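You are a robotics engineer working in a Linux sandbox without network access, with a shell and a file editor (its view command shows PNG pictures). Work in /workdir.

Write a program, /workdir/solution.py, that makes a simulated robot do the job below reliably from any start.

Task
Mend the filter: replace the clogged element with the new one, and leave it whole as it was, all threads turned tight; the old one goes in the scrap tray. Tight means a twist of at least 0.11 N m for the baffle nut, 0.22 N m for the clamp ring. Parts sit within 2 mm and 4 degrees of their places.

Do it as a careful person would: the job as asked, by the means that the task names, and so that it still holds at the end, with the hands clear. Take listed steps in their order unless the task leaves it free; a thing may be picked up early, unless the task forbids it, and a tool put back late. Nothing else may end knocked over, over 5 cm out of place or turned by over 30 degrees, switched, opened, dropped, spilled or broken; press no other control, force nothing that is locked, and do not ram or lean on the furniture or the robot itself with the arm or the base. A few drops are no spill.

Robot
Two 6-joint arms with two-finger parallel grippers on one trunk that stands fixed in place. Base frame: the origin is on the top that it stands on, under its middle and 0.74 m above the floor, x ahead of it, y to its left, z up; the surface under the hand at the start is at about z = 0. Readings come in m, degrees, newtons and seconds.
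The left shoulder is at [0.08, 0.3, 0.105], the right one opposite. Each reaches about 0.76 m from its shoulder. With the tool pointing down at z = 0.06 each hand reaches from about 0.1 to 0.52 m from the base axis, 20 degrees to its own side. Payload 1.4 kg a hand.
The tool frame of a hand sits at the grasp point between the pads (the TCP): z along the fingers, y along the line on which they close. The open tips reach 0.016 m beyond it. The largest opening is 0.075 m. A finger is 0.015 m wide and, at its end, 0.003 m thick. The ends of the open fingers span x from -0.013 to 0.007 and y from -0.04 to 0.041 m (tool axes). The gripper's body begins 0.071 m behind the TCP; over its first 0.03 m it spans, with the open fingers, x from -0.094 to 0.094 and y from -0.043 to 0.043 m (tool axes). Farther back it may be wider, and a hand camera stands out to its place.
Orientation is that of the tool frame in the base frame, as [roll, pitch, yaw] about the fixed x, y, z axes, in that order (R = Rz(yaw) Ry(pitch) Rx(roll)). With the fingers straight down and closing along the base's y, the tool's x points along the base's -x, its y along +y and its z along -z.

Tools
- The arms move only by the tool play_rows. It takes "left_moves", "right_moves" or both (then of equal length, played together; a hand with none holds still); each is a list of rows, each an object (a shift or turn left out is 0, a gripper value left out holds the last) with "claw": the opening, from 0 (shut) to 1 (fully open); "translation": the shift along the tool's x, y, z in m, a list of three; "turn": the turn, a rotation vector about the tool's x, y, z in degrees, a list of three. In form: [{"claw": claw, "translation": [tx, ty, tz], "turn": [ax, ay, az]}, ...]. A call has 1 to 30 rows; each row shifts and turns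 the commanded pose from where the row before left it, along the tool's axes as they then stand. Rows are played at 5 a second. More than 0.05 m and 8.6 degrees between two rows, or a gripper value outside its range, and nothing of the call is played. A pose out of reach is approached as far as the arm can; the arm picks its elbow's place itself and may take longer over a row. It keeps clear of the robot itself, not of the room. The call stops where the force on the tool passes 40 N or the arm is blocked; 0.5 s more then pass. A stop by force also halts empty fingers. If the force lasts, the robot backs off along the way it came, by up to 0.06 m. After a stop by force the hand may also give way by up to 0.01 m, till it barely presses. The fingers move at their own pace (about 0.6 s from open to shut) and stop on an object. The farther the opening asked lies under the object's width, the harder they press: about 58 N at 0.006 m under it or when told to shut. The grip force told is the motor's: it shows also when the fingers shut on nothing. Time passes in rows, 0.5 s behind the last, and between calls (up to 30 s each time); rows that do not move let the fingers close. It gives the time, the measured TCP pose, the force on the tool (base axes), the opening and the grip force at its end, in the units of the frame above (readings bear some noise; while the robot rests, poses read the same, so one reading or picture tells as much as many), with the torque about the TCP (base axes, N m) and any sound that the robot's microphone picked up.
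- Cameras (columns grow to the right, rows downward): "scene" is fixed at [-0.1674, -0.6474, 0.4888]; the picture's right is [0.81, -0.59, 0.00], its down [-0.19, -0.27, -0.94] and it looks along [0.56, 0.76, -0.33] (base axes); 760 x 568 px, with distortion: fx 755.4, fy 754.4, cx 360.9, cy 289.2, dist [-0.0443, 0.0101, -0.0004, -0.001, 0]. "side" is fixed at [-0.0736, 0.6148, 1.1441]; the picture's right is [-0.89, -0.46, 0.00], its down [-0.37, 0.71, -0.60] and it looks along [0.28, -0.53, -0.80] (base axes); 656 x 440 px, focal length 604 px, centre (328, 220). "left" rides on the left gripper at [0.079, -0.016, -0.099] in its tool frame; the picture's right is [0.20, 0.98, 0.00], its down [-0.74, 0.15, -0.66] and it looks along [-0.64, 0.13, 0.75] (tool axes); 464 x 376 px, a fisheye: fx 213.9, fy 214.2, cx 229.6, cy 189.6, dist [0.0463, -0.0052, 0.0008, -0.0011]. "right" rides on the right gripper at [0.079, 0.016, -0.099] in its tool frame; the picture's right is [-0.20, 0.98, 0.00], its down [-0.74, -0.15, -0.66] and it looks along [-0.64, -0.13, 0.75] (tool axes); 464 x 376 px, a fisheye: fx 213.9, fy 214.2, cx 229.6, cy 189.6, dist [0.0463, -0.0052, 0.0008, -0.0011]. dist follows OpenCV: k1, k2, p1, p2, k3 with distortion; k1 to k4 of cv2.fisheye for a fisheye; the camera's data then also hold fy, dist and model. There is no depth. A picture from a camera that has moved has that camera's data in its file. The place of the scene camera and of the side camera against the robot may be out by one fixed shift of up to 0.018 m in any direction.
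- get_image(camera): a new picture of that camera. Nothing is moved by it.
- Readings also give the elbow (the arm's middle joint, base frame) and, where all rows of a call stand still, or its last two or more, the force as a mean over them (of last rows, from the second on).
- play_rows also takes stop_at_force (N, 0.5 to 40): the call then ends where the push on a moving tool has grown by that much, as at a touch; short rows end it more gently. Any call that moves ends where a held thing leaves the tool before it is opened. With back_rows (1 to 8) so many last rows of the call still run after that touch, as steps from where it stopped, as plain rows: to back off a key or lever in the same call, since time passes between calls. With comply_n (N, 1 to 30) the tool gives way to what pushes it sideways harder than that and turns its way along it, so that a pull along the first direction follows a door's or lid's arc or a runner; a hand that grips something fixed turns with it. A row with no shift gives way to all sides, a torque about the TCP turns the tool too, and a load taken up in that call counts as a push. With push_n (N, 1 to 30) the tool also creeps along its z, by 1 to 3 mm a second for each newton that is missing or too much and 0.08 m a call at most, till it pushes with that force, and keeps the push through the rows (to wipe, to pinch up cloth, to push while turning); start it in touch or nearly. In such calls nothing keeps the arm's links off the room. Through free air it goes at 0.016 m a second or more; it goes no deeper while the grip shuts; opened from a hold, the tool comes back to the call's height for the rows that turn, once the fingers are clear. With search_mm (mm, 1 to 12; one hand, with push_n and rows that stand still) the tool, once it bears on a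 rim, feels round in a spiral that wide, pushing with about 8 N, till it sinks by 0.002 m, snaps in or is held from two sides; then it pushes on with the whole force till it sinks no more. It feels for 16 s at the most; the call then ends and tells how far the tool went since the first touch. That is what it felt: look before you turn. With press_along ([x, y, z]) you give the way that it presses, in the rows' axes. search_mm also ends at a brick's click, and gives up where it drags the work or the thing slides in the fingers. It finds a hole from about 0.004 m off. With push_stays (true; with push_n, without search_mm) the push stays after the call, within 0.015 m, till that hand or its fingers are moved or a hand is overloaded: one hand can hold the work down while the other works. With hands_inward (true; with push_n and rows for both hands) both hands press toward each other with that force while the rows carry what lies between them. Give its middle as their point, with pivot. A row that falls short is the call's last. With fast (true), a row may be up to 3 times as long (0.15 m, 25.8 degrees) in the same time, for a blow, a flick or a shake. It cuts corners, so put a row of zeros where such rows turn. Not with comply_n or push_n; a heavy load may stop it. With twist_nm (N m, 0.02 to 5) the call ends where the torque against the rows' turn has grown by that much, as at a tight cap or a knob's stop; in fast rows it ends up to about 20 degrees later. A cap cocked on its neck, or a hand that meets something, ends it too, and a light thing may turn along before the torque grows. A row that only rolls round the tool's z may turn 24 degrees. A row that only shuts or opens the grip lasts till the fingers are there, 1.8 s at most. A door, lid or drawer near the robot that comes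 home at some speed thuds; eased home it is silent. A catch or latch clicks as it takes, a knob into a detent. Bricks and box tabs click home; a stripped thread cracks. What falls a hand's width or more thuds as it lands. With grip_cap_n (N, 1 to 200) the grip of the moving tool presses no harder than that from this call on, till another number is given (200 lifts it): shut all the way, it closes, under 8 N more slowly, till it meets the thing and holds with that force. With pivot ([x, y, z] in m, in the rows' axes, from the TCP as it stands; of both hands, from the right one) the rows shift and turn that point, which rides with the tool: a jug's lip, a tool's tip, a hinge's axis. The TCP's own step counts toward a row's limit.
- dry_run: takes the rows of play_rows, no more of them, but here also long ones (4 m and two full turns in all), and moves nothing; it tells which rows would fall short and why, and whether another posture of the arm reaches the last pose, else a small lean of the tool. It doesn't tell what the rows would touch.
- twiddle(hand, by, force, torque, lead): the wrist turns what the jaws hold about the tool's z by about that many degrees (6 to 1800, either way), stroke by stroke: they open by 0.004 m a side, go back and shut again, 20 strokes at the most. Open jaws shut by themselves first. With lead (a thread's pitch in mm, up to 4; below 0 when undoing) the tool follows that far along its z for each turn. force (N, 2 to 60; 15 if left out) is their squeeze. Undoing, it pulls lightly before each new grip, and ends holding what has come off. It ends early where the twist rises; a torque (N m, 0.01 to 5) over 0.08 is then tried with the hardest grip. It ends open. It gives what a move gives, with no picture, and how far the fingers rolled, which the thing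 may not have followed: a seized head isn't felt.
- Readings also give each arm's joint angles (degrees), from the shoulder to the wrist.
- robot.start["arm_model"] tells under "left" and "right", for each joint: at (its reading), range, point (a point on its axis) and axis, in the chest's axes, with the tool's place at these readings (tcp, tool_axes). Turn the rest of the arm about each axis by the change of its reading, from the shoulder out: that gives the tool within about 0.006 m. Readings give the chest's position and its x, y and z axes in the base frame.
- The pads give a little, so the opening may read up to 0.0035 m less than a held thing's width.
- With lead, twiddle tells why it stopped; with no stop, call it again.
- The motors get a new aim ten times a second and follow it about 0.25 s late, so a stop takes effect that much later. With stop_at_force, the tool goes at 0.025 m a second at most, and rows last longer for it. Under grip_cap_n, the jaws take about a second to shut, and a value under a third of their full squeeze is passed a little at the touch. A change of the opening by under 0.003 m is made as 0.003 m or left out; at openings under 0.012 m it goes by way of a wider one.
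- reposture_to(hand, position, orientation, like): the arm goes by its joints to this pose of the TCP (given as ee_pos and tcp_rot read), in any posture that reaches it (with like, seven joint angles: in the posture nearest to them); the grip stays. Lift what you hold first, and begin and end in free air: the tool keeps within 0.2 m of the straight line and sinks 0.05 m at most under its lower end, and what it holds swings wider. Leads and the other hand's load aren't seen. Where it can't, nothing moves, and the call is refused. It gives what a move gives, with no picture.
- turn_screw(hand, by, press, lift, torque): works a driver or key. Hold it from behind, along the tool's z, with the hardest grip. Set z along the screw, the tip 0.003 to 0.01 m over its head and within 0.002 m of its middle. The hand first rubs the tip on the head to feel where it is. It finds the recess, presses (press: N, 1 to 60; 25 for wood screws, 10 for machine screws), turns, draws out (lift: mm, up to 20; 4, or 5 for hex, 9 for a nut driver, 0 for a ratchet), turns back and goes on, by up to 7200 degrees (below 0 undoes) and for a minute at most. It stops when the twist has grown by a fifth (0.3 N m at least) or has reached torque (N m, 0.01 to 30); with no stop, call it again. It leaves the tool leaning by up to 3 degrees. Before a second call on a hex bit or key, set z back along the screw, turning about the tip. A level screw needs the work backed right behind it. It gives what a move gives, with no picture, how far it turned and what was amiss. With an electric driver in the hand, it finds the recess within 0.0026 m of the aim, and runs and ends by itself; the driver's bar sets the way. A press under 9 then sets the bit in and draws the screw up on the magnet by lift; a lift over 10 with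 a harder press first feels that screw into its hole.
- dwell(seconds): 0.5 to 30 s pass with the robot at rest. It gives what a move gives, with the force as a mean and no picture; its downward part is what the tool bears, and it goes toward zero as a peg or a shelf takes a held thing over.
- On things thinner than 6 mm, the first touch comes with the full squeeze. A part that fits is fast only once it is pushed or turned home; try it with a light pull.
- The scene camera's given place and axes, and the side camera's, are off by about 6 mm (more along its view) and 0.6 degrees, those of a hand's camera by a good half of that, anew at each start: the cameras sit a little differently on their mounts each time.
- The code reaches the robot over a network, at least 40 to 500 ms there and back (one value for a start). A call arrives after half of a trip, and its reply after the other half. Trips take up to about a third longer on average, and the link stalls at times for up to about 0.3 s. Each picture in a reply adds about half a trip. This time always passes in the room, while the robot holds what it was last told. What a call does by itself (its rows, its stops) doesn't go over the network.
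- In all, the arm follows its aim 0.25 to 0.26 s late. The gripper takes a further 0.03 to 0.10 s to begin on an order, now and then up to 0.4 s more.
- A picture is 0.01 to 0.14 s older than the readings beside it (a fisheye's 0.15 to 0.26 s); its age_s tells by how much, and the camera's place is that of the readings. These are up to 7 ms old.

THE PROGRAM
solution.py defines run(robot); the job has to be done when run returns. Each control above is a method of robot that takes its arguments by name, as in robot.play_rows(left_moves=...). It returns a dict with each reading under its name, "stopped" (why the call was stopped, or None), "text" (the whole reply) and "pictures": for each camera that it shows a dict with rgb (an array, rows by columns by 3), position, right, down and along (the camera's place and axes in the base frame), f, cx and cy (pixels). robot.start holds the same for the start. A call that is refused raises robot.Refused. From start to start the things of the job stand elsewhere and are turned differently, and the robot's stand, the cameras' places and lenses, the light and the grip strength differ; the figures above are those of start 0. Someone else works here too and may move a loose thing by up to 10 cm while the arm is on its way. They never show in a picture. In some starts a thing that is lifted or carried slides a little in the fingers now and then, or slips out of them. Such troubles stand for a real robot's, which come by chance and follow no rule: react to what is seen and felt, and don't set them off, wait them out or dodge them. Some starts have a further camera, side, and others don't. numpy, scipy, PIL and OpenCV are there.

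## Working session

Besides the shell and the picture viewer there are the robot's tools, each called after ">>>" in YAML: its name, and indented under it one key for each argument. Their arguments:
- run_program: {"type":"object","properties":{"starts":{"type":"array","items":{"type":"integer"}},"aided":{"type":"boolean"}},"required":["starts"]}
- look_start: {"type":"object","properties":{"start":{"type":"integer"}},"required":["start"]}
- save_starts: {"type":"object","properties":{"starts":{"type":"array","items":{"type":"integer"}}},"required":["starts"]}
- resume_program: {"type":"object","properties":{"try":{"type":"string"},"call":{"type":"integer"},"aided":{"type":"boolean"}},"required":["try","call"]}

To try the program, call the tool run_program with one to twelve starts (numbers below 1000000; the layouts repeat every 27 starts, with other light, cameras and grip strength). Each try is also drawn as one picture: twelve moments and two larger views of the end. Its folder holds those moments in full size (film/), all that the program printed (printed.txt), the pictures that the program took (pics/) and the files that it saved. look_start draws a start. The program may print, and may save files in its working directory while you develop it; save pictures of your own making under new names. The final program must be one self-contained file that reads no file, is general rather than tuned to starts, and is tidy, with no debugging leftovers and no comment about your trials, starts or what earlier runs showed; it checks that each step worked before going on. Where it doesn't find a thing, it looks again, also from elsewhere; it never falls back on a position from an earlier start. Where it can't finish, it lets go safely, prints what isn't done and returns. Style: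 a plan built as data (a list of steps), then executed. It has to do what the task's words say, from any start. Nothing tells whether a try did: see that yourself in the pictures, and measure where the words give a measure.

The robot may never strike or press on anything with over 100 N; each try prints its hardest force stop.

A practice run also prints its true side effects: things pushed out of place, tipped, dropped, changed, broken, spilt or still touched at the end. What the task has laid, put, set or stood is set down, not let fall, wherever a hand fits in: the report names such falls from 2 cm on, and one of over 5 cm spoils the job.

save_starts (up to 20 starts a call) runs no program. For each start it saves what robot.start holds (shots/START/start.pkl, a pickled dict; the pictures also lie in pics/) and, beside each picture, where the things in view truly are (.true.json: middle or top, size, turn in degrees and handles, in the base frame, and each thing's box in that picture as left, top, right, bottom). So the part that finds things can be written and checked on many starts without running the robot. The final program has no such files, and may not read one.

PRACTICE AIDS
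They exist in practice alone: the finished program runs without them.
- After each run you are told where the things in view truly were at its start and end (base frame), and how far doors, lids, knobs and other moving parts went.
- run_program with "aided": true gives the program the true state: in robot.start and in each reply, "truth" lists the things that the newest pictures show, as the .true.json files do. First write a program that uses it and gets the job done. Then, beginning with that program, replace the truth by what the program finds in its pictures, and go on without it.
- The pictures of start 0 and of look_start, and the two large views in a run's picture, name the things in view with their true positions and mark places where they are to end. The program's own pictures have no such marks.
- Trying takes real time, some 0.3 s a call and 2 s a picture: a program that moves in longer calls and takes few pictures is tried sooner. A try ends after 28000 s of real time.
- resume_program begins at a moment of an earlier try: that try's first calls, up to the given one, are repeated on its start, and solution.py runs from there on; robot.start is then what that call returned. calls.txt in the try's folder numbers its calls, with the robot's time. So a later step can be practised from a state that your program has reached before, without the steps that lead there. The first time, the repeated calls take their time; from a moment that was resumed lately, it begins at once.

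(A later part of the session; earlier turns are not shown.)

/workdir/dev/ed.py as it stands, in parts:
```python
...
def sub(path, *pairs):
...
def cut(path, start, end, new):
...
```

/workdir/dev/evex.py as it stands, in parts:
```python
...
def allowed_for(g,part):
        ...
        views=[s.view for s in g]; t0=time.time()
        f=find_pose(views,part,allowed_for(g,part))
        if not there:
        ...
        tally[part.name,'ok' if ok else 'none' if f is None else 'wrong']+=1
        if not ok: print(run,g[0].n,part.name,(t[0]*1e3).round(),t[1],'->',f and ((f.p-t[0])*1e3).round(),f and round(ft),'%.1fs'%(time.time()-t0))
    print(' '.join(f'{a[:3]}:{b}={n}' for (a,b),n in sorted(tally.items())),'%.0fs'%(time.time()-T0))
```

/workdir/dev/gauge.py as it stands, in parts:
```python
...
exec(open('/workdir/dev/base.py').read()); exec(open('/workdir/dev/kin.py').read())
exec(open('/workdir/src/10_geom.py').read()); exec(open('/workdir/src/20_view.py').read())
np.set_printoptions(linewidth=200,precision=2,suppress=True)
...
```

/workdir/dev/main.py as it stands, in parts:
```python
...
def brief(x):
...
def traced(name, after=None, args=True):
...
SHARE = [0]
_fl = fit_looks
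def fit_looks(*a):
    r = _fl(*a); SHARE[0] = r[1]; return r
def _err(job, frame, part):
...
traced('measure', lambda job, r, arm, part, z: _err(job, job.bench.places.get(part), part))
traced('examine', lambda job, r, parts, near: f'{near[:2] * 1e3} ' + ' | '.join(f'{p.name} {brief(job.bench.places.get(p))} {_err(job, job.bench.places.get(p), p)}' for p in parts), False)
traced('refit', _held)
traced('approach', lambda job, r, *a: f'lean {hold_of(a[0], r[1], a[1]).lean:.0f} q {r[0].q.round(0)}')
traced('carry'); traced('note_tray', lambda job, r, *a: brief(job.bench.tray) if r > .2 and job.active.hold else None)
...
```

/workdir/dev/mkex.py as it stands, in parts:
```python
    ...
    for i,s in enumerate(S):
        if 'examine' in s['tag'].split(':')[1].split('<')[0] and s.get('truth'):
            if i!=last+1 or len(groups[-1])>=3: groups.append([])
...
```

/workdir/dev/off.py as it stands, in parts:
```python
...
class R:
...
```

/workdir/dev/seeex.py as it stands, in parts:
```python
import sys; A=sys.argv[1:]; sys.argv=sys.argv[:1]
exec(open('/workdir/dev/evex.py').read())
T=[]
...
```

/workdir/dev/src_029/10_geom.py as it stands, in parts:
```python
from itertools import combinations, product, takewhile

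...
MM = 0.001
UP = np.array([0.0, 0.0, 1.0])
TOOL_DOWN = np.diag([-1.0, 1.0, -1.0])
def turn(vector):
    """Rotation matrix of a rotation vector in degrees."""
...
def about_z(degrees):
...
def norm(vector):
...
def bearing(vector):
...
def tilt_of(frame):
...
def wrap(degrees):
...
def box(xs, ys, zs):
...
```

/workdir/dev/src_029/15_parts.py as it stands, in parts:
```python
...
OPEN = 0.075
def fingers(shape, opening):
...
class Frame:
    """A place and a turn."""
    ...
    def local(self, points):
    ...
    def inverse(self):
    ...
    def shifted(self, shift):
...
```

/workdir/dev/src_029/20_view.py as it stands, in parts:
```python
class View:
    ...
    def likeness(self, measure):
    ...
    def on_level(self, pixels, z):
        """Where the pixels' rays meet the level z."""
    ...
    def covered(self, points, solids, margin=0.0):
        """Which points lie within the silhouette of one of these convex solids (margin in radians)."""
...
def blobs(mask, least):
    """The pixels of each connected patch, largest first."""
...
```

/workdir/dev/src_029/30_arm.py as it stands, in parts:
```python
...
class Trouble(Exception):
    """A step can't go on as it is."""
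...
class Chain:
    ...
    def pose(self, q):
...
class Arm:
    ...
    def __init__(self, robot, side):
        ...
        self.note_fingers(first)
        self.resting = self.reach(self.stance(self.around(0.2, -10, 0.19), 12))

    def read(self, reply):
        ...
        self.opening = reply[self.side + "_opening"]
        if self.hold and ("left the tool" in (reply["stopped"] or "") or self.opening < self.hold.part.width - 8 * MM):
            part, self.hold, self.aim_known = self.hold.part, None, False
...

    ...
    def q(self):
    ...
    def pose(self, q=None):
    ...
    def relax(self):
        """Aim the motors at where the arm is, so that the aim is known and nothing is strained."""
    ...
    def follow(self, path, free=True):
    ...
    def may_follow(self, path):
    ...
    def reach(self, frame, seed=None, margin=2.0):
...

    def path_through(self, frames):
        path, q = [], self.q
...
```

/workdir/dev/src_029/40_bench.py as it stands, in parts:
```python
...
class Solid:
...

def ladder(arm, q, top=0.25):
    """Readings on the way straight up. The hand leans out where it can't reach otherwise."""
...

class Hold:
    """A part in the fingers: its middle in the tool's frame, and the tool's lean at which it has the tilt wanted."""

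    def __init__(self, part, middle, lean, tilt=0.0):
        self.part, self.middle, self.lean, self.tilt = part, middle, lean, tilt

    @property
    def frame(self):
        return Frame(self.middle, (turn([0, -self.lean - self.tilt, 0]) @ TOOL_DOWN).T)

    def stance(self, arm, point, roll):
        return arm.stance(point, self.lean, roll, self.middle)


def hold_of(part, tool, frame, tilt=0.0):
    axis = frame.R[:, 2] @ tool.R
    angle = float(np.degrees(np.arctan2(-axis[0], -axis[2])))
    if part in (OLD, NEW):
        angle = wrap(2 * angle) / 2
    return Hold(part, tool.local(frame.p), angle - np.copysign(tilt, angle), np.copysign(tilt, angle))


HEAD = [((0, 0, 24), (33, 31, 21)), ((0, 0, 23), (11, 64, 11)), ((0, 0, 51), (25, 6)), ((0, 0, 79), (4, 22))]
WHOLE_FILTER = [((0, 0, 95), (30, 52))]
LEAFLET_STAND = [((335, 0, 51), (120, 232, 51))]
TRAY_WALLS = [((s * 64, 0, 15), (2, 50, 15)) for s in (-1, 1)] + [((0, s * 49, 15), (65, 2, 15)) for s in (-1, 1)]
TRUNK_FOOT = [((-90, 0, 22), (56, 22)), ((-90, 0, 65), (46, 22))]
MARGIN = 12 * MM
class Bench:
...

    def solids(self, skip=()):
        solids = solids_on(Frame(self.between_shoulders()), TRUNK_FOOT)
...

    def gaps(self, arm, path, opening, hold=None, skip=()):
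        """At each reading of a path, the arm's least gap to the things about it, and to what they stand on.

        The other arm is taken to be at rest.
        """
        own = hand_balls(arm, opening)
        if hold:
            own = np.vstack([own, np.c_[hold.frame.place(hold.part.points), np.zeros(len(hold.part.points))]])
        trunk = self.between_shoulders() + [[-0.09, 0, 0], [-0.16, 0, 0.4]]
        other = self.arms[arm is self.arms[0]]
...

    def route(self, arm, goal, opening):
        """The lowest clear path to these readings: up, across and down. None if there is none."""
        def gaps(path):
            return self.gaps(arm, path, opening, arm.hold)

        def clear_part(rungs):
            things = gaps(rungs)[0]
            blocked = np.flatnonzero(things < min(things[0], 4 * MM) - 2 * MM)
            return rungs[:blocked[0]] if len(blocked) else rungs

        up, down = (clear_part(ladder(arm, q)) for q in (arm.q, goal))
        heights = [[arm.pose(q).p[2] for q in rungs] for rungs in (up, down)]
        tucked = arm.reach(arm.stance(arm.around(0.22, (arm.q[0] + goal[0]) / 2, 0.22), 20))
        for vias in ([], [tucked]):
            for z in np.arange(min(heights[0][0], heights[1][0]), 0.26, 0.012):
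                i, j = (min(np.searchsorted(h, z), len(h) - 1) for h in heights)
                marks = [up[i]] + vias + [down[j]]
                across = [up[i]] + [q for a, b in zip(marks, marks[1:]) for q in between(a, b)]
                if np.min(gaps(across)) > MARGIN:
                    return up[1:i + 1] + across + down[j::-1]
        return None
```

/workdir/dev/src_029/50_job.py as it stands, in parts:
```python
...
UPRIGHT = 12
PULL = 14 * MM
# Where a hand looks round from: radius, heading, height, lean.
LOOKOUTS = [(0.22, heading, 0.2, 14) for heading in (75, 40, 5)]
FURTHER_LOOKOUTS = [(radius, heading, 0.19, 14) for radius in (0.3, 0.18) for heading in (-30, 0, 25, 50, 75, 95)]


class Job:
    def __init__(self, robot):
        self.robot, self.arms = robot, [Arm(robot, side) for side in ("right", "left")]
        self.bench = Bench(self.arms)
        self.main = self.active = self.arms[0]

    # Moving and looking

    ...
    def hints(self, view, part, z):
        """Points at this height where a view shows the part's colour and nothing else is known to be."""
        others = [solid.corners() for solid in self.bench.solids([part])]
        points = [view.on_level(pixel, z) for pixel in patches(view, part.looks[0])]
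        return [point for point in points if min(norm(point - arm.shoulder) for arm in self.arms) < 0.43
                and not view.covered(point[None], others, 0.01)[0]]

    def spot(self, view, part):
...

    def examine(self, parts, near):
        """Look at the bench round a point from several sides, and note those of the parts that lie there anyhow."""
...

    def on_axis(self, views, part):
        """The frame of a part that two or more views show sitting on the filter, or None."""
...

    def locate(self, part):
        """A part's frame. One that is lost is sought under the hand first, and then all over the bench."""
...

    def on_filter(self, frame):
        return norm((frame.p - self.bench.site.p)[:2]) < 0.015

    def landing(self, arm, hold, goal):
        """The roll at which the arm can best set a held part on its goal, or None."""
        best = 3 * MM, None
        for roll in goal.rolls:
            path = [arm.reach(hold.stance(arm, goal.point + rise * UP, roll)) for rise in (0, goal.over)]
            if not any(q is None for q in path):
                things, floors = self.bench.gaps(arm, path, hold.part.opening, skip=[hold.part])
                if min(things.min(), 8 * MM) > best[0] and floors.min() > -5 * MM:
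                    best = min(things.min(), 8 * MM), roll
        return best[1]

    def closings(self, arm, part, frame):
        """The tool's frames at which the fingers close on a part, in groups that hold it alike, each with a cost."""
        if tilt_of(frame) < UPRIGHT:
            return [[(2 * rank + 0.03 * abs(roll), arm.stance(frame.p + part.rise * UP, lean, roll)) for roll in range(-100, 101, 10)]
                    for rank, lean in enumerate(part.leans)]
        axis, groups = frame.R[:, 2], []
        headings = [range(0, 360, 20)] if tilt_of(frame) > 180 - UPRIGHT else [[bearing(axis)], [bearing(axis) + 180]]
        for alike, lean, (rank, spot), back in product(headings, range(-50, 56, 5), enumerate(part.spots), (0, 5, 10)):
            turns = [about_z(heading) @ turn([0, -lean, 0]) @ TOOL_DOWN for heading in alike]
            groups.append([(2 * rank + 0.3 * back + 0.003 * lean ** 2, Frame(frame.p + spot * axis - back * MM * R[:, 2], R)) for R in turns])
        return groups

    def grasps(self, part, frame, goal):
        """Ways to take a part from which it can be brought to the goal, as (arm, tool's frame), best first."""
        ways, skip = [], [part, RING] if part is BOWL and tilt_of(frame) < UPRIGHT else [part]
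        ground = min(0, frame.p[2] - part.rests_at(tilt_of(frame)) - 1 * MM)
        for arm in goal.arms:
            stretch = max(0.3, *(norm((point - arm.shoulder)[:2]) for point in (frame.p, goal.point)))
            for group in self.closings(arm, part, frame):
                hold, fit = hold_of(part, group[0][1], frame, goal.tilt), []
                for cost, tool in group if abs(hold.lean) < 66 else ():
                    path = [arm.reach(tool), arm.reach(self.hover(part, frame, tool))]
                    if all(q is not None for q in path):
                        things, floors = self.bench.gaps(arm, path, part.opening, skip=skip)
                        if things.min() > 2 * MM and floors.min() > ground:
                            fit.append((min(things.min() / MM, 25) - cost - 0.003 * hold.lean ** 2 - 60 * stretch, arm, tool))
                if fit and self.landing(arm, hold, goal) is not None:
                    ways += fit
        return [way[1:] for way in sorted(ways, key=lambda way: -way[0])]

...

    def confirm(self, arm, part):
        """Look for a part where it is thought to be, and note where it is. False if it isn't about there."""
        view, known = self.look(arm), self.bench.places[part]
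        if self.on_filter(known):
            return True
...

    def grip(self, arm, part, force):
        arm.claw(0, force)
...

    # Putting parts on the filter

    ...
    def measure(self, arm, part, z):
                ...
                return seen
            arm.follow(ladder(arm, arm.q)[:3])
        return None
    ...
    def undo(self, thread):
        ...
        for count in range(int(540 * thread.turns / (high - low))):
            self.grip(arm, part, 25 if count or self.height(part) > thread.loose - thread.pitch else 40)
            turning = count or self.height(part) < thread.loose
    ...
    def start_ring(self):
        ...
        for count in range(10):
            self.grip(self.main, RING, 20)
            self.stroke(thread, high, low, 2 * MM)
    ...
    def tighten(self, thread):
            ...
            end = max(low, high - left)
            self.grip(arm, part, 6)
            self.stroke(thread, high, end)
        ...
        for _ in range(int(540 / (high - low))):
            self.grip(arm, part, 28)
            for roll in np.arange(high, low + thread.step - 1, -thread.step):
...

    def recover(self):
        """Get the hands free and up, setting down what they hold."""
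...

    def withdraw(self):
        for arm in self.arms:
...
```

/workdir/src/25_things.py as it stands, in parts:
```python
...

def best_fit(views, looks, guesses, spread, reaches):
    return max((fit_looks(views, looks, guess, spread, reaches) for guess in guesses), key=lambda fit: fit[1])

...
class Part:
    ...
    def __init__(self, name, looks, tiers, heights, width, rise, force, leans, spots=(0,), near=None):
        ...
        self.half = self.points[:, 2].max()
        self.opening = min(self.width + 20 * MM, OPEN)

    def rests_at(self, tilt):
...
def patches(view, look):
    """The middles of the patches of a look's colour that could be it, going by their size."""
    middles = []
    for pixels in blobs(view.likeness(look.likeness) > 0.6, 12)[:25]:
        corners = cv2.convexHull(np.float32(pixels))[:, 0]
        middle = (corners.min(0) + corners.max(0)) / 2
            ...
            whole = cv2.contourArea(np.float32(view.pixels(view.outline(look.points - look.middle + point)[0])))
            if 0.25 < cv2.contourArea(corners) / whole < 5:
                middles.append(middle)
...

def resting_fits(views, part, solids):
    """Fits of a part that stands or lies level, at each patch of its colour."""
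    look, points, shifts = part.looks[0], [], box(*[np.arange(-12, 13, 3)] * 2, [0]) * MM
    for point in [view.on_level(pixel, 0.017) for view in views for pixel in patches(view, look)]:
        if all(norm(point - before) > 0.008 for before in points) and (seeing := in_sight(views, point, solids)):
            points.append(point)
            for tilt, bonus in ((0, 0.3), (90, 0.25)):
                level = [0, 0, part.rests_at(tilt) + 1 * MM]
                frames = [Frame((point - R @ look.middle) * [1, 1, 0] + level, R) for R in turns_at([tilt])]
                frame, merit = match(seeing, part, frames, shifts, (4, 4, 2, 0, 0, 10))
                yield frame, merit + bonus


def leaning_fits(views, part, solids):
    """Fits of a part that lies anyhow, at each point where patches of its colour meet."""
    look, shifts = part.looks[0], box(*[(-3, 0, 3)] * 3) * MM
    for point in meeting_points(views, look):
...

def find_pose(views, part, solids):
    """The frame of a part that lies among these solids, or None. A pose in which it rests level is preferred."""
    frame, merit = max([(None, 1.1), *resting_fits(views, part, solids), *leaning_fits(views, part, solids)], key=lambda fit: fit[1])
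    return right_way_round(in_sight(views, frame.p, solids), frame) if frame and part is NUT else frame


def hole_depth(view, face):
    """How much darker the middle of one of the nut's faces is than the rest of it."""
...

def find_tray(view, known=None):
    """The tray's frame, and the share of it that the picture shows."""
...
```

View /workdir/v/m.png

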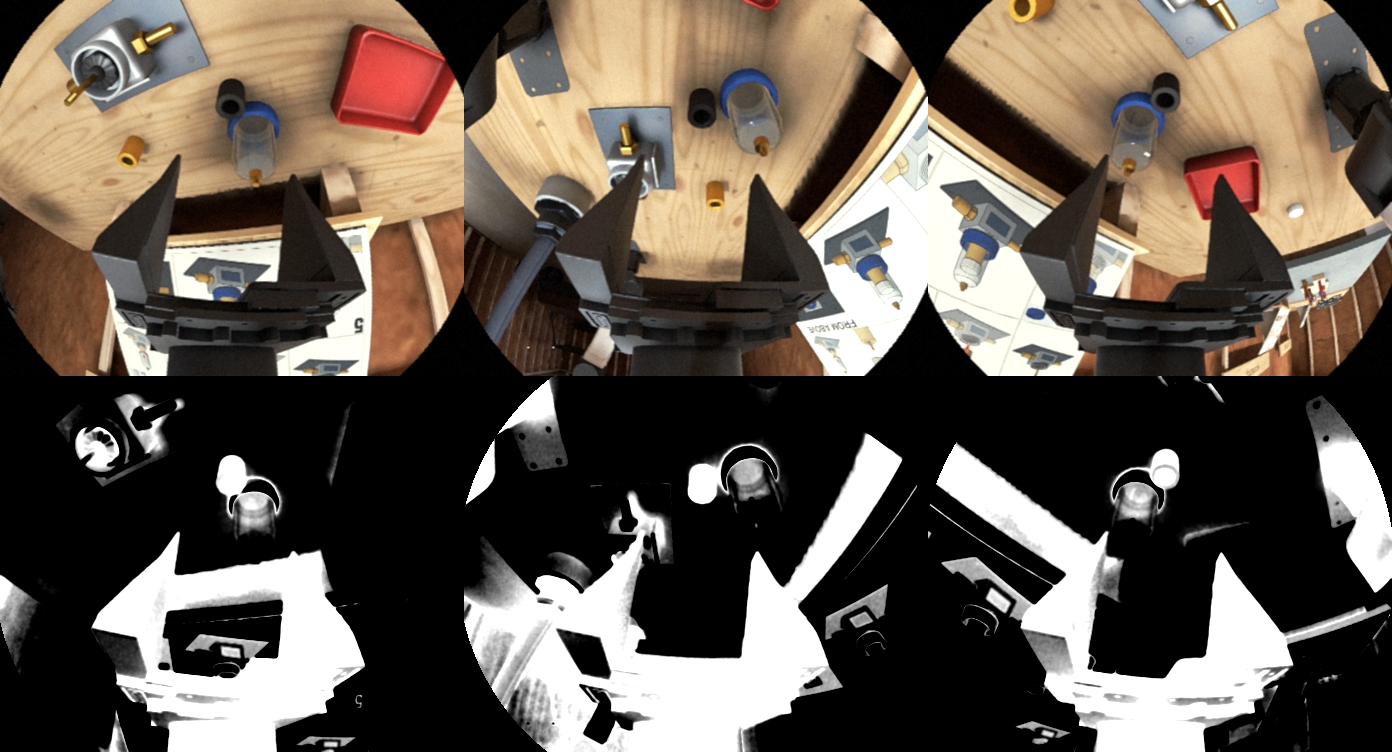

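```bash
cd /workdir; cat > /tmp/e.py <<'E'
exec(open('/workdir/dev/ed.py').read())
T='src/25_things.py'
sub(T,'''    middles = []
    for pixels in blobs(view.likeness(look.likeness) > 0.6, 12)[:25]:
''','''    middles, mask = [], np.uint8(view.likeness(look.likeness) > 0.6)
    for pixels in blobs(mask, 12)[:25] + blobs(cv2.morphologyEx(mask, cv2.MORPH_OPEN, np.ones((6, 6))), 12)[:25]:
''','if 0.25 < cv2.contourArea(corners) / whole < 5:','if 0.25 < cv2.contourArea(corners) / whole < 5 and all(norm(middle - before) > 3 for before in middles):',
'''def best_fit(views, looks, guesses, spread, reaches):
    return max((fit_looks(views, looks, guess, spread, reaches) for guess in guesses), key=lambda fit: fit[1])''',
'''def best_fit(views, looks, guesses, spread, reaches, axes=np.eye(3)):
    """The best fit from several guesses, of which the earlier are the likelier."""
    fits = [fit_looks(views, looks, guess, spread, reaches, axes) for guess in guesses]
    return fits[np.argmax([share - 0.02 * rank for rank, (_, share) in enumerate(fits)])]''',
'''        self.opening = min(self.width + 20 * MM, OPEN)
''','''        self.opening, self.slide = min(self.width + 20 * MM, OPEN), 0.6 * self.half
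''')
cut(T,'def resting_fits(','def leaning_fits(','''def resting_fits(views, part, solids):
    """Fits of a part that stands or lies level, at each patch of its colour."""
    look, shifts = part.looks[0], box(*[np.arange(-12, 13, 3)] * 2, [0]) * MM
    sights = [(view, pixel) for view in views for pixel in patches(view, look)]
    for tilt, bonus in ((0, 0.3), (90, 0.25)):
        points, turns = [], turns_at([tilt])
        for view, pixel in sights:
            point = view.on_level(pixel, part.rests_at(tilt) + (turns[0] @ look.middle)[2] + 1 * MM)
            if all(norm(point - before) > 0.008 for before in points) and (seeing := in_sight(views, point, solids)):
                points.append(point)
                frames = [Frame(point - R @ look.middle, R) for R in turns]
                frame, merit = match(seeing, part, frames, shifts, (4, 4, 2, 0, 0, 10))
                yield frame, merit + bonus


''')
cut(T,'def find_pose(','def hole_depth(','''def find_pose(views, part, solids):
    """The frame and the merit of the best fit of a part that lies among these solids. Resting level is preferred."""
    frame, merit = max([(None, 0.0), *resting_fits(views, part, solids), *leaning_fits(views, part, solids)], key=lambda fit: fit[1])
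    return right_way_round(in_sight(views, frame.p, solids), frame) if frame and part is NUT else frame, merit


''')
sub('src/30_arm.py','self.around(0.2, -10, 0.19)','self.around(0.2, -35, 0.19)','self.hold.part.width - 8 * MM','self.hold.width - 8 * MM')
B='src/40_bench.py'
cut(B,'class Hold:','HEAD = ','''class Hold:
    """A part in the fingers: its middle in the tool's frame, and the tool's lean at which it has the tilt wanted.

    A part that is held by its ends lies along the line on which the fingers close.
    """

    def __init__(self, part, middle, lean, tilt=0.0, by_ends=False):
        self.part, self.middle, self.lean, self.tilt = part, middle, lean, tilt
        self.width = 2 * part.half if by_ends else part.width
        self.opening = min(self.width + 20 * MM, OPEN)
        self.frame = Frame(middle, turn([90, 0, 0]) if by_ends else (turn([0, -lean - tilt, 0]) @ TOOL_DOWN).T)

    def stance(self, arm, point, roll):
        return arm.stance(point, self.lean, roll, self.middle)


def hold_of(part, tool, frame, tilt=0.0):
    axis, middle = frame.R[:, 2] @ tool.R, tool.local(frame.p) * [1, 0, 1]
    if abs(axis[1]) > 0.7:
        return Hold(part, middle, 15, 90, by_ends=True)
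    angle = float(np.degrees(np.arctan2(-axis[0], -axis[2])))
    holds = [Hold(part, middle, wrap(angle + end - way * tilt), way * tilt)
             for way in (1, -1) for end in ((0, 180) if part in (OLD, NEW) else (0,))]
    return min(holds, key=lambda hold: abs(hold.lean))


''')
cut(B,'    def solids(self','    def gaps(','''    def things(self, skip=()):
        """The solids that are known to stand on the bench."""
        solids = solids_on(Frame(self.between_shoulders()), TRUNK_FOOT)
        solids += [Solid(Frame(arm.shoulder + 0.06 * UP), 0.045, 0.06) for arm in self.arms]
        if self.site:
            solids += solids_on(self.site, HEAD + LEAFLET_STAND)
            solids.append(Solid(self.site @ Frame([0.326, 0, 0.234], turn([0, 36, 0])), 0.012, 0.215, 0.17))
        if self.tray:
            solids += solids_on(self.tray, TRAY_WALLS)
        return solids + [solid for part, frame in self.places.items() if part not in skip for solid in solids_on(frame, part.shapes)]

    def solids(self, skip=()):
        """The solids to keep clear of: a part that is lost may be on the filter."""
        unsure = self.site and any(self.is_lost(part) for part in (BOWL, NUT, OLD, NEW))
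        return self.things(skip) + (solids_on(self.site, WHOLE_FILTER) if unsure else [])

''')
sub(B,'def gaps(self, arm, path, opening, hold=None, skip=()):','def gaps(self, arm, path, opening, hold=None, skip=(), slide=0.0):',
'''        The other arm is taken to be at rest.
        """
        own = hand_balls(arm, opening)
        if hold:
            own = np.vstack([own, np.c_[hold.frame.place(hold.part.points), np.zeros(len(hold.part.points))]])
''','''        The other arm is taken to be at rest, and the held part may have slid so far down in the fingers.
        """
        own = hand_balls(arm, opening)
        if hold:
            load, down = hold.frame.place(hold.part.points), -UP @ arm.pose(path[0]).R
            own = np.vstack([own, np.c_[np.vstack([load, load + slide * down]), np.zeros(2 * len(load))]])
''')
cut(B,'    def route(',None,'''    def route(self, arm, goal, opening):
        """The lowest clear path to these readings: up, across and down. None if there is none."""
        def clear_part(rungs):
            things = self.gaps(arm, rungs, opening, arm.hold)[0]
            blocked = np.flatnonzero(things < min(things[0], 4 * MM) - 2 * MM)
            return rungs[:blocked[0]] if len(blocked) else rungs

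        def is_clear(path, slide, cramped):
            """A path may begin and end in a cramped place, if it leads straight out of it."""
            gaps = np.min(self.gaps(arm, path, opening, arm.hold, slide=slide), 0)
            rise = 2 * MM * np.arange(-1, len(path) - 1) if cramped else np.full(len(path), np.inf)
            return np.all(gaps > np.minimum(MARGIN, np.minimum(gaps[0] + rise, gaps[-1] + rise[::-1])))

        up, down = (clear_part(ladder(arm, q)) for q in (arm.q, goal))
        heights = [[arm.pose(q).p[2] for q in rungs] for rungs in (up, down)]
        levels = np.arange(min(heights[0][0], heights[1][0]), 0.26, 0.012)
        rungs = sorted({tuple(min(np.searchsorted(h, z), len(h) - 1) for h in heights) for z in levels} or {(0, 0)})
        tucked = [arm.reach(arm.stance(arm.around(0.22, heading, 0.22), 20)) for heading in np.linspace(arm.q[0], goal[0], 3)]
        for slide, cramped in ([(arm.hold.part.slide, False)] if arm.hold else []) + [(0, False), (0, True)]:
            for vias, (i, j) in product(([], tucked[1:2], tucked[::2]), rungs):
                marks = [q for q in [up[i], *vias, down[j]] if q is not None]
                across = [up[i]] + [q for a, b in zip(marks, marks[1:]) for q in between(a, b)]
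                if is_clear(across, slide, cramped):
                    return up[1:i + 1] + across + down[j::-1]
        return None


''')
J='src/50_job.py'
cut(J,'    def examine(','    def on_axis(','''    def look_round(self, near):
        """Pictures of the bench round a point from several sides."""
        views = []
        for arm in sorted(self.arms, key=lambda arm: norm(near - arm.shoulder)):
            away = (near - arm.shoulder)[:2]
            place = np.clip(norm(away), 0.2, 0.36), bearing(away) * arm.inward
            for roll in (0, 70, -70) if len(views) < 2 else ():
                if any(self.try_travel(arm, self.lookout(arm, *place, z, 12, roll), OPEN) for z in (0.13, 0.16, 0.19)):
                    views.append(self.look(arm))
        return views

    def examine(self, part, near):
        """Seek a part round a point, and once more from right over it if it shows farther off. Notes its frame."""
        for last in (False, True):
            views = self.look_round(near)
            frame, merit = self.on_axis(views, part), SURE
            if frame is None:
                frame, merit = find_pose(views, part, self.bench.things(companions(part)))
            if merit < LIKELY or not self.in_reach(frame.p):
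                return False
            if last or norm((frame.p - near)[:2]) < 0.04:
                break
            near = frame.p
        if merit >= SURE:
            self.bench.places[part] = frame
        return merit >= SURE

''')
cut(J,'    def locate(','    def find_tray(','''    def seek(self, part, near):
        """Seek a part near a point first, then wherever it shows, and at last wherever its colour does."""
        tried, hints = [], []

        def found_at(point):
            if len(tried) > 11 or any(norm((point - before)[:2]) < 0.05 for before in tried):
                return False
            tried.append(point)
            return self.examine(part, point)

        def found_in(view):
            hints.extend(self.hints(view, part, 0.02))
            frame, merit = find_pose([view], part, self.bench.things(companions(part)))
            return merit > LIKELY and self.in_reach(frame.p) and found_at(frame.p)

        if not (found_at(near) or self.search(found_in) or any(map(found_at, sorted(hints, key=lambda hint: norm(hint - near))))):
            raise Trouble("the %s is nowhere to be seen" % part.name)

    def locate(self, part):
        """A part's frame. One that is lost is sought, beginning under the hand, or, for the bowl, at its ring."""
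        places = self.bench.places
        if part not in places:
            self.seek(part, self.locate(RING).p if part is BOWL else self.active.pose().p)
            if part is BOWL and tilt_of(places[BOWL]) < UPRIGHT and self.ring_is_round(places[BOWL]):
                del places[RING]
        return places[part]

    def ring_is_round(self, bowl):
        ring = self.bench.places.get(RING)
        return ring is not None and from_line(ring.p, *bowl.place([-0.05 * UP, 0.05 * UP])) < 0.012

''')
sub(J,'''        return [point for point in points if min(norm(point - arm.shoulder) for arm in self.arms) < 0.43
                and not view.covered(point[None], others, 0.01)[0]]
''','''        return [point for point in points if self.in_reach(point) and not view.covered(point[None], others, 0.01)[0]]

    def in_reach(self, point):
        return point[0] > -0.05 and min(norm(point - arm.shoulder) for arm in self.arms) < 0.47
''','others = [solid.corners() for solid in self.bench.solids([part])]','others = [solid.corners() for solid in self.bench.solids(companions(part))]',
'''PULL = 14 * MM
''','''PULL = 14 * MM
# The merits of a fit that is worth a closer look, and of one that is believed.
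LIKELY, SURE = 1.2, 1.5
''','''class Job:
''','''def companions(part):
    return [BOWL, RING] if part is BOWL else [part]


class Job:
''','''        self.main = self.active = self.arms[0]
''','''        self.main = self.active = self.arms[0]
        self.last_taken = np.zeros(3)
''')
cut(J,'    def landing(','    def confirm(','''    def landing(self, arm, hold, goal):
        """The roll at which the arm can best set a held part on its goal, or None."""
        best, balls = (3 * MM, None), hand_balls(arm, hold.opening)
        lowest = (hold.stance(arm, goal.point, 0).place(balls[:, :3])[:, 2] - balls[:, 3]).min()
        for roll in goal.rolls if lowest > -3 * MM and norm((goal.point - arm.shoulder)[:2]) < 0.5 else ():
            path = arm.reaches(hold.stance(arm, goal.point + rise * UP, roll) for rise in (0, goal.over))
            if path:
                things, floors = self.bench.gaps(arm, path, hold.opening, skip=companions(hold.part))
                if things.min() > best[0] and floors.min() > -5 * MM:
                    best = things.min(), roll
            if best[0] > 8 * MM:
                break
        return best[1]

    def closings(self, arm, part, frame, goal):
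        """The tool's frames at which the fingers close on a part, each with a cost."""
        if tilt_of(frame) < UPRIGHT:
            leans = part.leans + (() if self.on_filter(goal.point) else (20, 30, 40, -10))
            return [(2 * rank + 0.03 * abs(roll), arm.stance(frame.p + part.rise * UP, lean, roll))
                    for rank, lean in enumerate(leans) for roll in range(-120, 121, 10)]
        axis = frame.R[:, 2]
        flat = tilt_of(frame) > 180 - UPRIGHT
        headings = range(0, 360, 20) if flat else (bearing(axis), bearing(axis) + 180)
        ways = [(2 * rank, heading, spot) for heading in headings for rank, spot in enumerate(part.spots)]
        if goal.tilt == 90 and abs(tilt_of(frame) - 90) < 20 and part is not BOWL:
            ways += [(6, bearing(axis) + side, 0) for side in (-90, 90)]
        return [(cost + 0.3 * back + 0.003 * lean ** 2, Frame(frame.p + spot * axis, about_z(heading) @ turn([0, -lean, 0]) @ TOOL_DOWN)
                 @ Frame(-back * MM * UP)) for (cost, heading, spot), lean, back in product(ways, range(-50, 56, 5), (0, 5, 10))]

    def grasps(self, part, frame, goals):
        """Ways to take a part from which it can be brought to one of these goals, best first: the arm, the tool's frame, the hold."""
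        ways, landings = [], {}
        ground = min(0, frame.p[2] - part.rests_at(tilt_of(frame)) - 1 * MM)
        skip = companions(part) if tilt_of(frame) < UPRIGHT else [part]
        for arm in goals[0].arms:
            stretch = max(0.3, *(norm((point - arm.shoulder)[:2]) for point in (frame.p, goals[0].point)))
            for cost, tool in self.closings(arm, part, frame, goals[0]) if norm((frame.p - arm.shoulder)[:2]) < 0.52 else ():
                hold = hold_of(part, tool, frame, goals[0].tilt)
                path = abs(hold.lean) < 62 and arm.reaches([tool, self.hover(part, frame, tool)])
                if path:
                    things, floors = self.bench.gaps(arm, path, hold.opening, skip=skip)
                    if things.min() > 2 * MM and floors.min() > ground:
                        ways.append((cost + 0.003 * hold.lean ** 2 + 60 * stretch - min(things.min() / MM, 25), arm, tool, hold))
        for _, arm, tool, hold in sorted(ways, key=lambda way: way[0]):
            alike = arm, hold.width, round(hold.lean), *np.round(hold.middle / (2 * MM))
            if alike not in landings:
                landings[alike] = any(self.landing(arm, hold, goal) is not None for goal in goals)
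            if landings[alike]:
                yield arm, tool, hold

    def hover(self, part, frame, tool):
        return tool.shifted((frame.place(part.points)[:, 2].max() + 0.03 - tool.p[2]) * UP)

    def approach(self, part, frame, goals):
        """Bring an open hand over a part, for the best grasp to which there is a clear way. Returns that grasp, or None."""
        for arm, tool, hold in islice(self.grasps(part, frame, goals), 30):
            if self.try_travel(arm, self.hover(part, frame, tool), hold.opening) and arm.may_follow(arm.path_through([tool])):
                return arm, tool, hold
        return None

''')
cut(J,'    def grip(','    # Putting parts on the filter','''    def grip(self, arm, hold, force):
        arm.claw(0, force)
        if abs(arm.opening - hold.width) > 4 * MM:
            arm.claw(hold.opening)
            raise Trouble("the fingers missed the %s" % hold.part.name)

    def holder(self, part):
        return next((arm for arm in self.arms if arm.hold and arm.hold.part is part), None)

    def pick(self, part, goals):
        """Pick a part up for one of these goals, unless it turns out to be elsewhere. False if no hand can."""
        planned = self.bench.places[part]
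        grasp = goals and self.approach(part, planned, goals)
        if not grasp:
            return False
        arm, tool, hold = grasp

        def aim(frame):
            return frame @ planned.inverse() @ tool if abs(tilt_of(planned) - 90) < 90 - UPRIGHT else tool.shifted(frame.p - planned.p)

        if self.confirm(arm, part):
            frame = self.bench.places[part]
            arm.line(aim(frame))
            view = self.look(arm)
            if not self.on_filter(frame.p):
                frame = self.trace(view, part, frame) or frame
            arm.settle(aim(frame), 1.2 * MM)
            del self.bench.places[part]
            self.grip(arm, hold, part.force)
            self.lift(arm, part, frame, goals[0].tilt)
        return True

    def lift(self, arm, part, frame, tilt=0):
        """Take the gripped part over and draw it straight up."""
        arm.hold, self.last_taken = hold_of(part, arm.pose(), frame, tilt), frame.p
        if part is BOWL and self.ring_is_round(frame):
            del self.bench.places[RING]
        rise = max(part.clear - frame.p[2], 0.005) if self.on_filter(frame.p) else 0.015
        arm.line(arm.pose().shifted(rise * UP))

    def take(self, part, goal, lying_goal=None):
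        """Get a part into a hand that can bring it to its goal, by way of the bench where need be. Returns the arm."""
        for _ in range(8):
            if self.holder(part):
                return self.holder(part)
            aim = goal if tilt_of(self.locate(part)) < UPRIGHT else lying_goal
            if not (aim and self.pick(part, [aim])):
                self.set_aside(part, min(goal.arms, key=lambda arm: norm(goal.point - arm.shoulder)))
        raise Trouble("the %s can't be taken up" % part.name)

    def refit(self, arm):
        """See how the part now sits in the fingers, in which it may have slid down."""
        view, hold, tool = self.look(arm), arm.hold, arm.pose()
        looks = [DRAIN, RING_HANGING] if self.rides(hold.part, tool @ hold.frame) else hold.part.near
        guesses = [(tool @ hold.frame).shifted(-slide * UP) for slide in np.arange(0, hold.part.slide + 0.013, 0.005)]
        seen, share = best_fit([view], looks, guesses, (2, 0.5, 2, 0, 3, 0), (8, 4, 2.5, 2), tool.R)
        if share > 0.55:
            arm.hold = hold_of(hold.part, tool, seen, abs(hold.tilt))
        return view

    def carry(self, arm, goal):
        """Bring the held part over its goal, with room for it to have slid if the arm reaches so high. Returns the roll."""
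        roll = self.landing(arm, arm.hold, goal)
        heights = goal.over + np.array([1, 0.5, 0]) * arm.hold.part.slide
        if roll is None or not any(self.try_travel(arm, arm.hold.stance(arm, goal.point + z * UP, roll)) for z in heights):
            raise Trouble("the %s can't be brought to its place" % arm.hold.part.name)
        return roll

    def release(self, arm, point):
        hold, arm.hold = arm.hold, None
        frame = arm.pose() @ hold.frame
        self.bench.places[hold.part] = Frame(point, frame.R) if tilt_of(frame) > 45 else Frame(point)
        arm.claw(hold.opening)

    def lower(self, arm, tool):
        """Go down to this frame, or as far as the held part lets the hand."""
        arm.line(tool.shifted(0.01 * UP), free=False)
        arm.line(tool, 0.003, free=False)
        if arm.pose().p[2] > tool.p[2] + 7 * MM:
            arm.relax()

    def set_down(self, arm, goal, roll):
        part, turned = arm.hold.part, arm.hold.tilt or abs(arm.hold.lean) > 38
        self.lower(arm, arm.hold.stance(arm, goal.point - 0.002 * UP, roll))
        self.release(arm, goal.point)
        arm.line(self.hover(part, self.bench.places[part], arm.pose()))
        if turned:
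            del self.bench.places[part]
        else:
            self.confirm(arm, part)
        self.locate(part)

    def parkings(self, part, tilt, user):
        """Free places on the bench: first those that are near the filter and handy for the arm that is to use the part."""
        bench, goals = self.bench, []
        points = box(np.arange(0.06, 0.45, 0.015), np.arange(-0.57, 0.58, 0.015), [part.rests_at(tilt)])
        points = points[solids_on(Frame(bench.between_shoulders()), TRUNK_FOOT)[0].distance(points * [1, 1, 0]) > 0.095]
        room = np.min([solid.distance(points) for solid in bench.solids([part]) + bench.floors()], 0)
        for loose in (bench.tray, bench.places.get(NEW)):
            if loose and not self.on_filter(loose.p) and part is not NEW:
                room = np.minimum(room, 0.55 * np.linalg.norm(points - loose.p, axis=1))
        unhandy = np.maximum(np.abs(np.linalg.norm((points - user.shoulder)[:, :2], axis=1) - 0.29) - 0.04, 0)
        merit = 6 * np.minimum(room, 0.1) - np.linalg.norm(points - bench.site.p, axis=1) - 12 * unhandy
        for k in np.argsort(-merit):
            if room[k] > 0.04 and all(norm((points[k] - other)[:2]) > 0.05 for other in [self.last_taken] + [goal.point for goal in goals]):
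                goals.append(Goal(points[k], 0.045, self.arms, tilt))
        return goals[:40]

    def set_aside(self, part, user=None):
        """Put a part on a free place of the bench, as near to upright as a hand can turn it."""
        user = user or self.main
        for _ in range(4):
            if not self.holder(part):
                now = tilt_of(self.locate(part))
                tilts = [tilt for tilt in (0, 10, 90, 102, 180) if tilt < now + (45 if now > UPRIGHT else 1)]
                if not any(self.pick(part, self.parkings(part, tilt, user)) for tilt in tilts):
                    del self.bench.places[part]
                    raise Trouble("no hand can get at the %s" % part.name)
        arm = self.holder(part)
        goals = self.parkings(part, abs(arm.hold.tilt), user) if arm else []
        goal = next((goal for goal in goals if self.landing(arm, arm.hold, goal) is not None), None)
        if goal is None:
            raise Trouble("the %s can't be set aside" % part.name)
        roll = self.carry(arm, goal)
        self.refit(arm)
        self.set_down(arm, goal, roll)

    def in_tray(self, part):
        return not self.holder(part) and np.all(np.abs(self.bench.tray.local(self.locate(part).p)) < [0.055, 0.04, 0.03])

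    def scrap(self, part):
        def goal(tilt):
            return Goal(self.bench.tray.p + (0.004 + part.rests_at(tilt)) * UP, 0.045, self.arms, tilt)

        for _ in range(4):
            if self.in_tray(part):
                return
            arm = self.take(part, goal(0), goal(90))
            aim = goal(abs(arm.hold.tilt))
            roll = self.carry(arm, aim)
            if self.note_tray(self.refit(arm), 0.25) <= 0.25:
                self.find_tray()
            elif norm(goal(aim.tilt).point - aim.point) < 0.012:
                self.set_down(arm, aim, roll)
        if not self.in_tray(part):
            raise Trouble("the %s isn't in the scrap tray" % part.name)

''')
sub(J,'''    def on_filter(self, frame):
        return norm((frame.p - self.bench.site.p)[:2]) < 0.015''','''    def on_filter(self, point):
        return norm((point - self.bench.site.p)[:2]) < 0.015''','if self.on_filter(known):','if self.on_filter(known.p):',
'self.grip(arm, part, 25 if','self.grip(arm, thread.hold, 25 if','self.grip(self.main, RING, 20)','self.grip(self.main, thread.hold, 20)',
'self.grip(arm, part, 6)','self.grip(arm, thread.hold, 6)','self.grip(arm, part, 28)','self.grip(arm, thread.hold, 28)')
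cut(J,'    def recover(','    def withdraw(','''    def put_down(self, arm):
        """Lower the held part where it is till it rests on something, and let go of it."""
        hold, tool = arm.hold, arm.pose()
        bottom = (tool @ hold.frame).place(hold.part.points)[:, 2].min()
        for depth in np.linspace(0, bottom + 2 * MM, int(bottom / 0.008) + 2)[1:]:
            arm.line(tool.shifted(-depth * UP), 0.004, free=False)
            if arm.pose().p[2] > tool.p[2] - depth + 6 * MM:
                break
        arm.relax()
        arm.hold = None
        arm.claw(hold.opening)

    def recover(self):
        """Get the hands free and up, setting down what they hold."""
        for arm in self.arms:
            try:
                if arm.hold:
                    self.set_aside(arm.hold.part)
            except (Trouble, self.robot.Refused):
                if arm.hold:
                    self.put_down(arm)
            if arm.reply[arm.side + "_finger_force"] > 2:
                arm.claw(arm.opening + 0.02)
            arm.follow(self.bench.way_up(arm, arm.q, arm.opening, 0.14))

''')
sub(B,'''        def clear_part(rungs):
            things = self.gaps(arm, rungs, opening, arm.hold)[0]
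            blocked = np.flatnonzero(things < min(things[0], 4 * MM) - 2 * MM)
            return rungs[:blocked[0]] if len(blocked) else rungs

''','','up, down = (clear_part(ladder(arm, q)) for q in (arm.q, goal))','up, down = (self.way_up(arm, q, opening) for q in (arm.q, goal))',
'    def route(','''    def way_up(self, arm, q, opening, top=0.25):
        """Readings on the way straight up, as far as it is clear."""
        rungs = ladder(arm, q, top)
        things = self.gaps(arm, rungs, opening, arm.hold)[0]
        blocked = np.flatnonzero(things < min(things[0], 4 * MM) - 2 * MM)
        return rungs[:blocked[0]] if len(blocked) else rungs

    def route(''','def ladder(arm, q, top=0.25):','def ladder(arm, q, top):')
sub(J,'arm.follow(ladder(arm, arm.q)[:3])','arm.follow(ladder(arm, arm.q, arm.pose().p[2] + 0.02))')
sub('src/30_arm.py','    def path_through(','''    def reaches(self, frames):
        """The readings for each of these frames, or None if one is out of reach."""
        path = []
        for frame in frames:
            path.append(self.reach(frame))
            if path[-1] is None:
                return None
        return path

    def path_through(''')
sub('src/10_geom.py','import combinations, product','import combinations, islice, product')
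sub('dev/main.py',"traced('examine', lambda job, r, parts, near: f'{near[:2] * 1e3} ' + ' | '.join(f'{p.name} {brief(job.bench.places.get(p))} {_err(job, job.bench.places.get(p), p)}' for p in parts), False)",
"""_fp = find_pose
def find_pose(*a):
    r = _fp(*a); SHARE[0] = r[1]; return r
traced('examine', lambda job, r, p, near: f'{(near[:2] * 1e3).round()} {p.name} {brief(job.bench.places.get(p))} {_err(job, job.bench.places.get(p), p)}', False)
traced('put_down')""",
"traced('approach', lambda job, r, *a: f'lean {hold_of(a[0], r[1], a[1]).lean:.0f} q {r[0].q.round(0)}')","traced('approach', lambda job, r, *a: f'for tilt {a[2][0].tilt}' + (f' lean {r[2].lean:.0f} w {r[2].width * 1e3:.0f} q {r[0].q.round(0)}' if r else ''))",
"""_fl = fit_looks
def fit_looks(*a):
    r = _fl(*a); SHARE[0] = r[1]; return r""","""_fl = best_fit
def best_fit(*a):
    r = _fl(*a); SHARE[0] = r[1]; return r""")
sub('dev/evex.py',"f=find_pose(views,part,allowed_for(g,part))","f,m=find_pose(views,part,allowed_for(g,part)); f=f if m>SURE else None","'%.1fs'%(time.time()-t0)","'%.2f %.1fs'%(m,time.time()-t0)")
sub('dev/seeex.py',"allowed_for(g,part))","allowed_for(g,part))[0]")
sub('dev/mkex.py',"if 'examine' in s['tag'].split(':')[1].split('<')[0]","if s['tag'].split(':')[1].split('<')[0] in ('examine','look_round')")
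E
python3 /tmp/e.py; ./mk.sh; cat dev/dryplan.py dryall.sh; (python3 dev/evex.py '028*' BOWL RING > /tmp/o1 &  python3 dev/evex.py '*' OLD > /tmp/o2; wait); tail -15 /tmp/o1 | cut -c1-150; tail -8 /tmp/o2 | cut -c1-150
```

```text
1893 solution.py
# kinematic stand-in for the robot: checks that the planner finds its ways on every layout
exec(open('/workdir/dev/off.py').read())
import json,sys,time
def truth(n):
    T={}
    for f in glob.glob(f'/workdir/shots/{n}/pics/*.true.json'):
        d=json.load(open(f))
        for t in (d if isinstance(d,list) else d.get('things',d)): T[t['name']]=t
    return T
def follow(s,path,free=True):
    s.motors=path[-1].copy(); s.flank=np.zeros(6); LOG.append(len(path))
def claw(s,o,force=40): s.opening=o if o else s.want
Arm.follow=follow; Arm.may_follow=lambda s,p:True; Arm.claw=claw; Arm.note_fingers=lambda s,v:None
Job.look=lambda s,a:None; Job.trace=lambda s,v,p,f:f; Job.confirm=lambda s,a,p:True; Job.refit=lambda s,a:None; Job.note_tray=lambda s,*a:1; Job.measure=lambda s,a,p,z:(s.bench.places.__setitem__(p,Frame(s.bench.axis(z))),z)[1]
def grip(s,arm,part,force): arm.opening=part.width
Job.grip=grip
_co=Job.comes_off
def co(s,*a): return sys._getframe(1).f_code.co_name=='undo'
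Job.comes_off=co
_ap=Job.approach
def ap(s,part,frame,ways):
    arm,tool=_ap(s,part,frame,ways); q=arm.reach(tool)
    print(f' {part.name[:4]}:{arm.side[0]} l{hold_of(part,tool,frame).lean:.0f} r{-q[5]:.0f} g{s.bench.gaps(arm,[q],part.opening,skip=[part,RING])[0][0]*1e3:.0f}',end='')
    return arm,tool
Job.approach=ap
for n in map(int,sys.argv[1:]):
    LOG=[]; t0=time.time(); T=truth(n); job=Job(R(n)); b=job.bench
    b.site=Frame(np.array(T['clamp ring']['centre'])*[1,1,0]); b.tray=Frame(np.array(T['scrap tray']['centre'])*[1,1,0],about_z(T['scrap tray']['yaw']))
    for p in (RING,BOWL,NUT,OLD): b.places[p]=Frame(b.axis(p.home))
    b.places[NEW]=Frame(T['new element']['centre']); job.main=min(job.arms,key=lambda a:norm(b.site.p-a.shoulder)-.02*a.inward)
    for a in job.arms: a.reply={a.side+'_torque':[0,0,1]}
    job.draw_back(); print(n,end='')
    for words,action,*things in PLAN[2:]:
        try: action(job,*things)
        except Trouble as t: print('\n   FAIL',words,t,end=''); break
        if action is Job.set_aside: print(' @',(b.places[things[0]].p[:2]*1e3).round().astype(int),end='')
    print(' sweeps',[int(x) for t in (RING_THREAD,NUT_THREAD) for x in job.sweep(t)[1:]],end='')
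    print(' rows',sum(LOG),'cpu %.0f'%(time.time()-t0))
cd /workdir; (python3 dev/dryplan.py 0 1 2 3 4 5 6 7 8 9 10 11 12 13 > /tmp/a.txt 2>&1 &  python3 dev/dryplan.py 14 15 16 17 18 19 20 21 22 23 24 25 26 > /tmp/b.txt 2>&1; wait); cat /tmp/a.txt /tmp/b.txt
028_start4 326 clamp ring FALSE [156. 108.  29.] 90 site [-118.   33.   29.]
028_start4 497 clamp ring FALSE [146.  90.  11.] 0 site [-127.   15.   11.]
028_start6 249 clamp ring [ 293. -282.   10.] 0 -> None None 0.00 0.1s
028_start6 249 bowl [ 293. -281.   47.] 0 -> None None 0.30 6.9s
028_start6 284 clamp ring [ 293. -282.   10.] 0 -> None None 0.25 0.2s
028_start6 284 bowl [ 293. -281.   47.] 0 -> None None 1.33 1.7s
028_start6 376 bowl FALSE [ 312. -336.   29.] 90 site [  99. -269.   29.]
028_start6 412 clamp ring FALSE [ 281. -301.   29.] 90 site [  70. -233.   29.]
028_start9 303 clamp ring [285. 156.  10.] 0 -> None None 0.25 0.2s
028_start9 303 bowl [284. 156.  47.] 0 -> None None 0.30 6.7s
028_start9 464 clamp ring [285. 156.  10.] 0 -> None None 0.25 0.4s
028_start9 464 bowl [284. 156.  47.] 0 -> None None 1.16 4.7s
028_start9 656 clamp ring [285. 156.  10.] 0 -> None None 0.25 0.3s
028_start9 656 bowl [284. 156.  47.] 0 -> None None 1.22 7.9s
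bow:false=1 bow:none=12 bow:quiet=42 cla:false=11 cla:none=12 cla:quiet=32 378s
026_start11 521 clogged element [333. 218.  22.] 0 -> [-4.  9.  4.] 0 1.74 0.5s
026_start11 689 clogged element [333. 218.  22.] 0 -> [-2.  8.  5.] 0 1.74 0.3s
026_start18 696 clogged element FALSE [ 268. -169.   10.] 90 site [ 31. -52.  10.]
028_start4 497 clogged element FALSE [335. 327.  20.] 0 site [ 49. 261.  20.]
clo:false=2 clo:ok=18 clo:quiet=83 clo:wrong=2 136s
```

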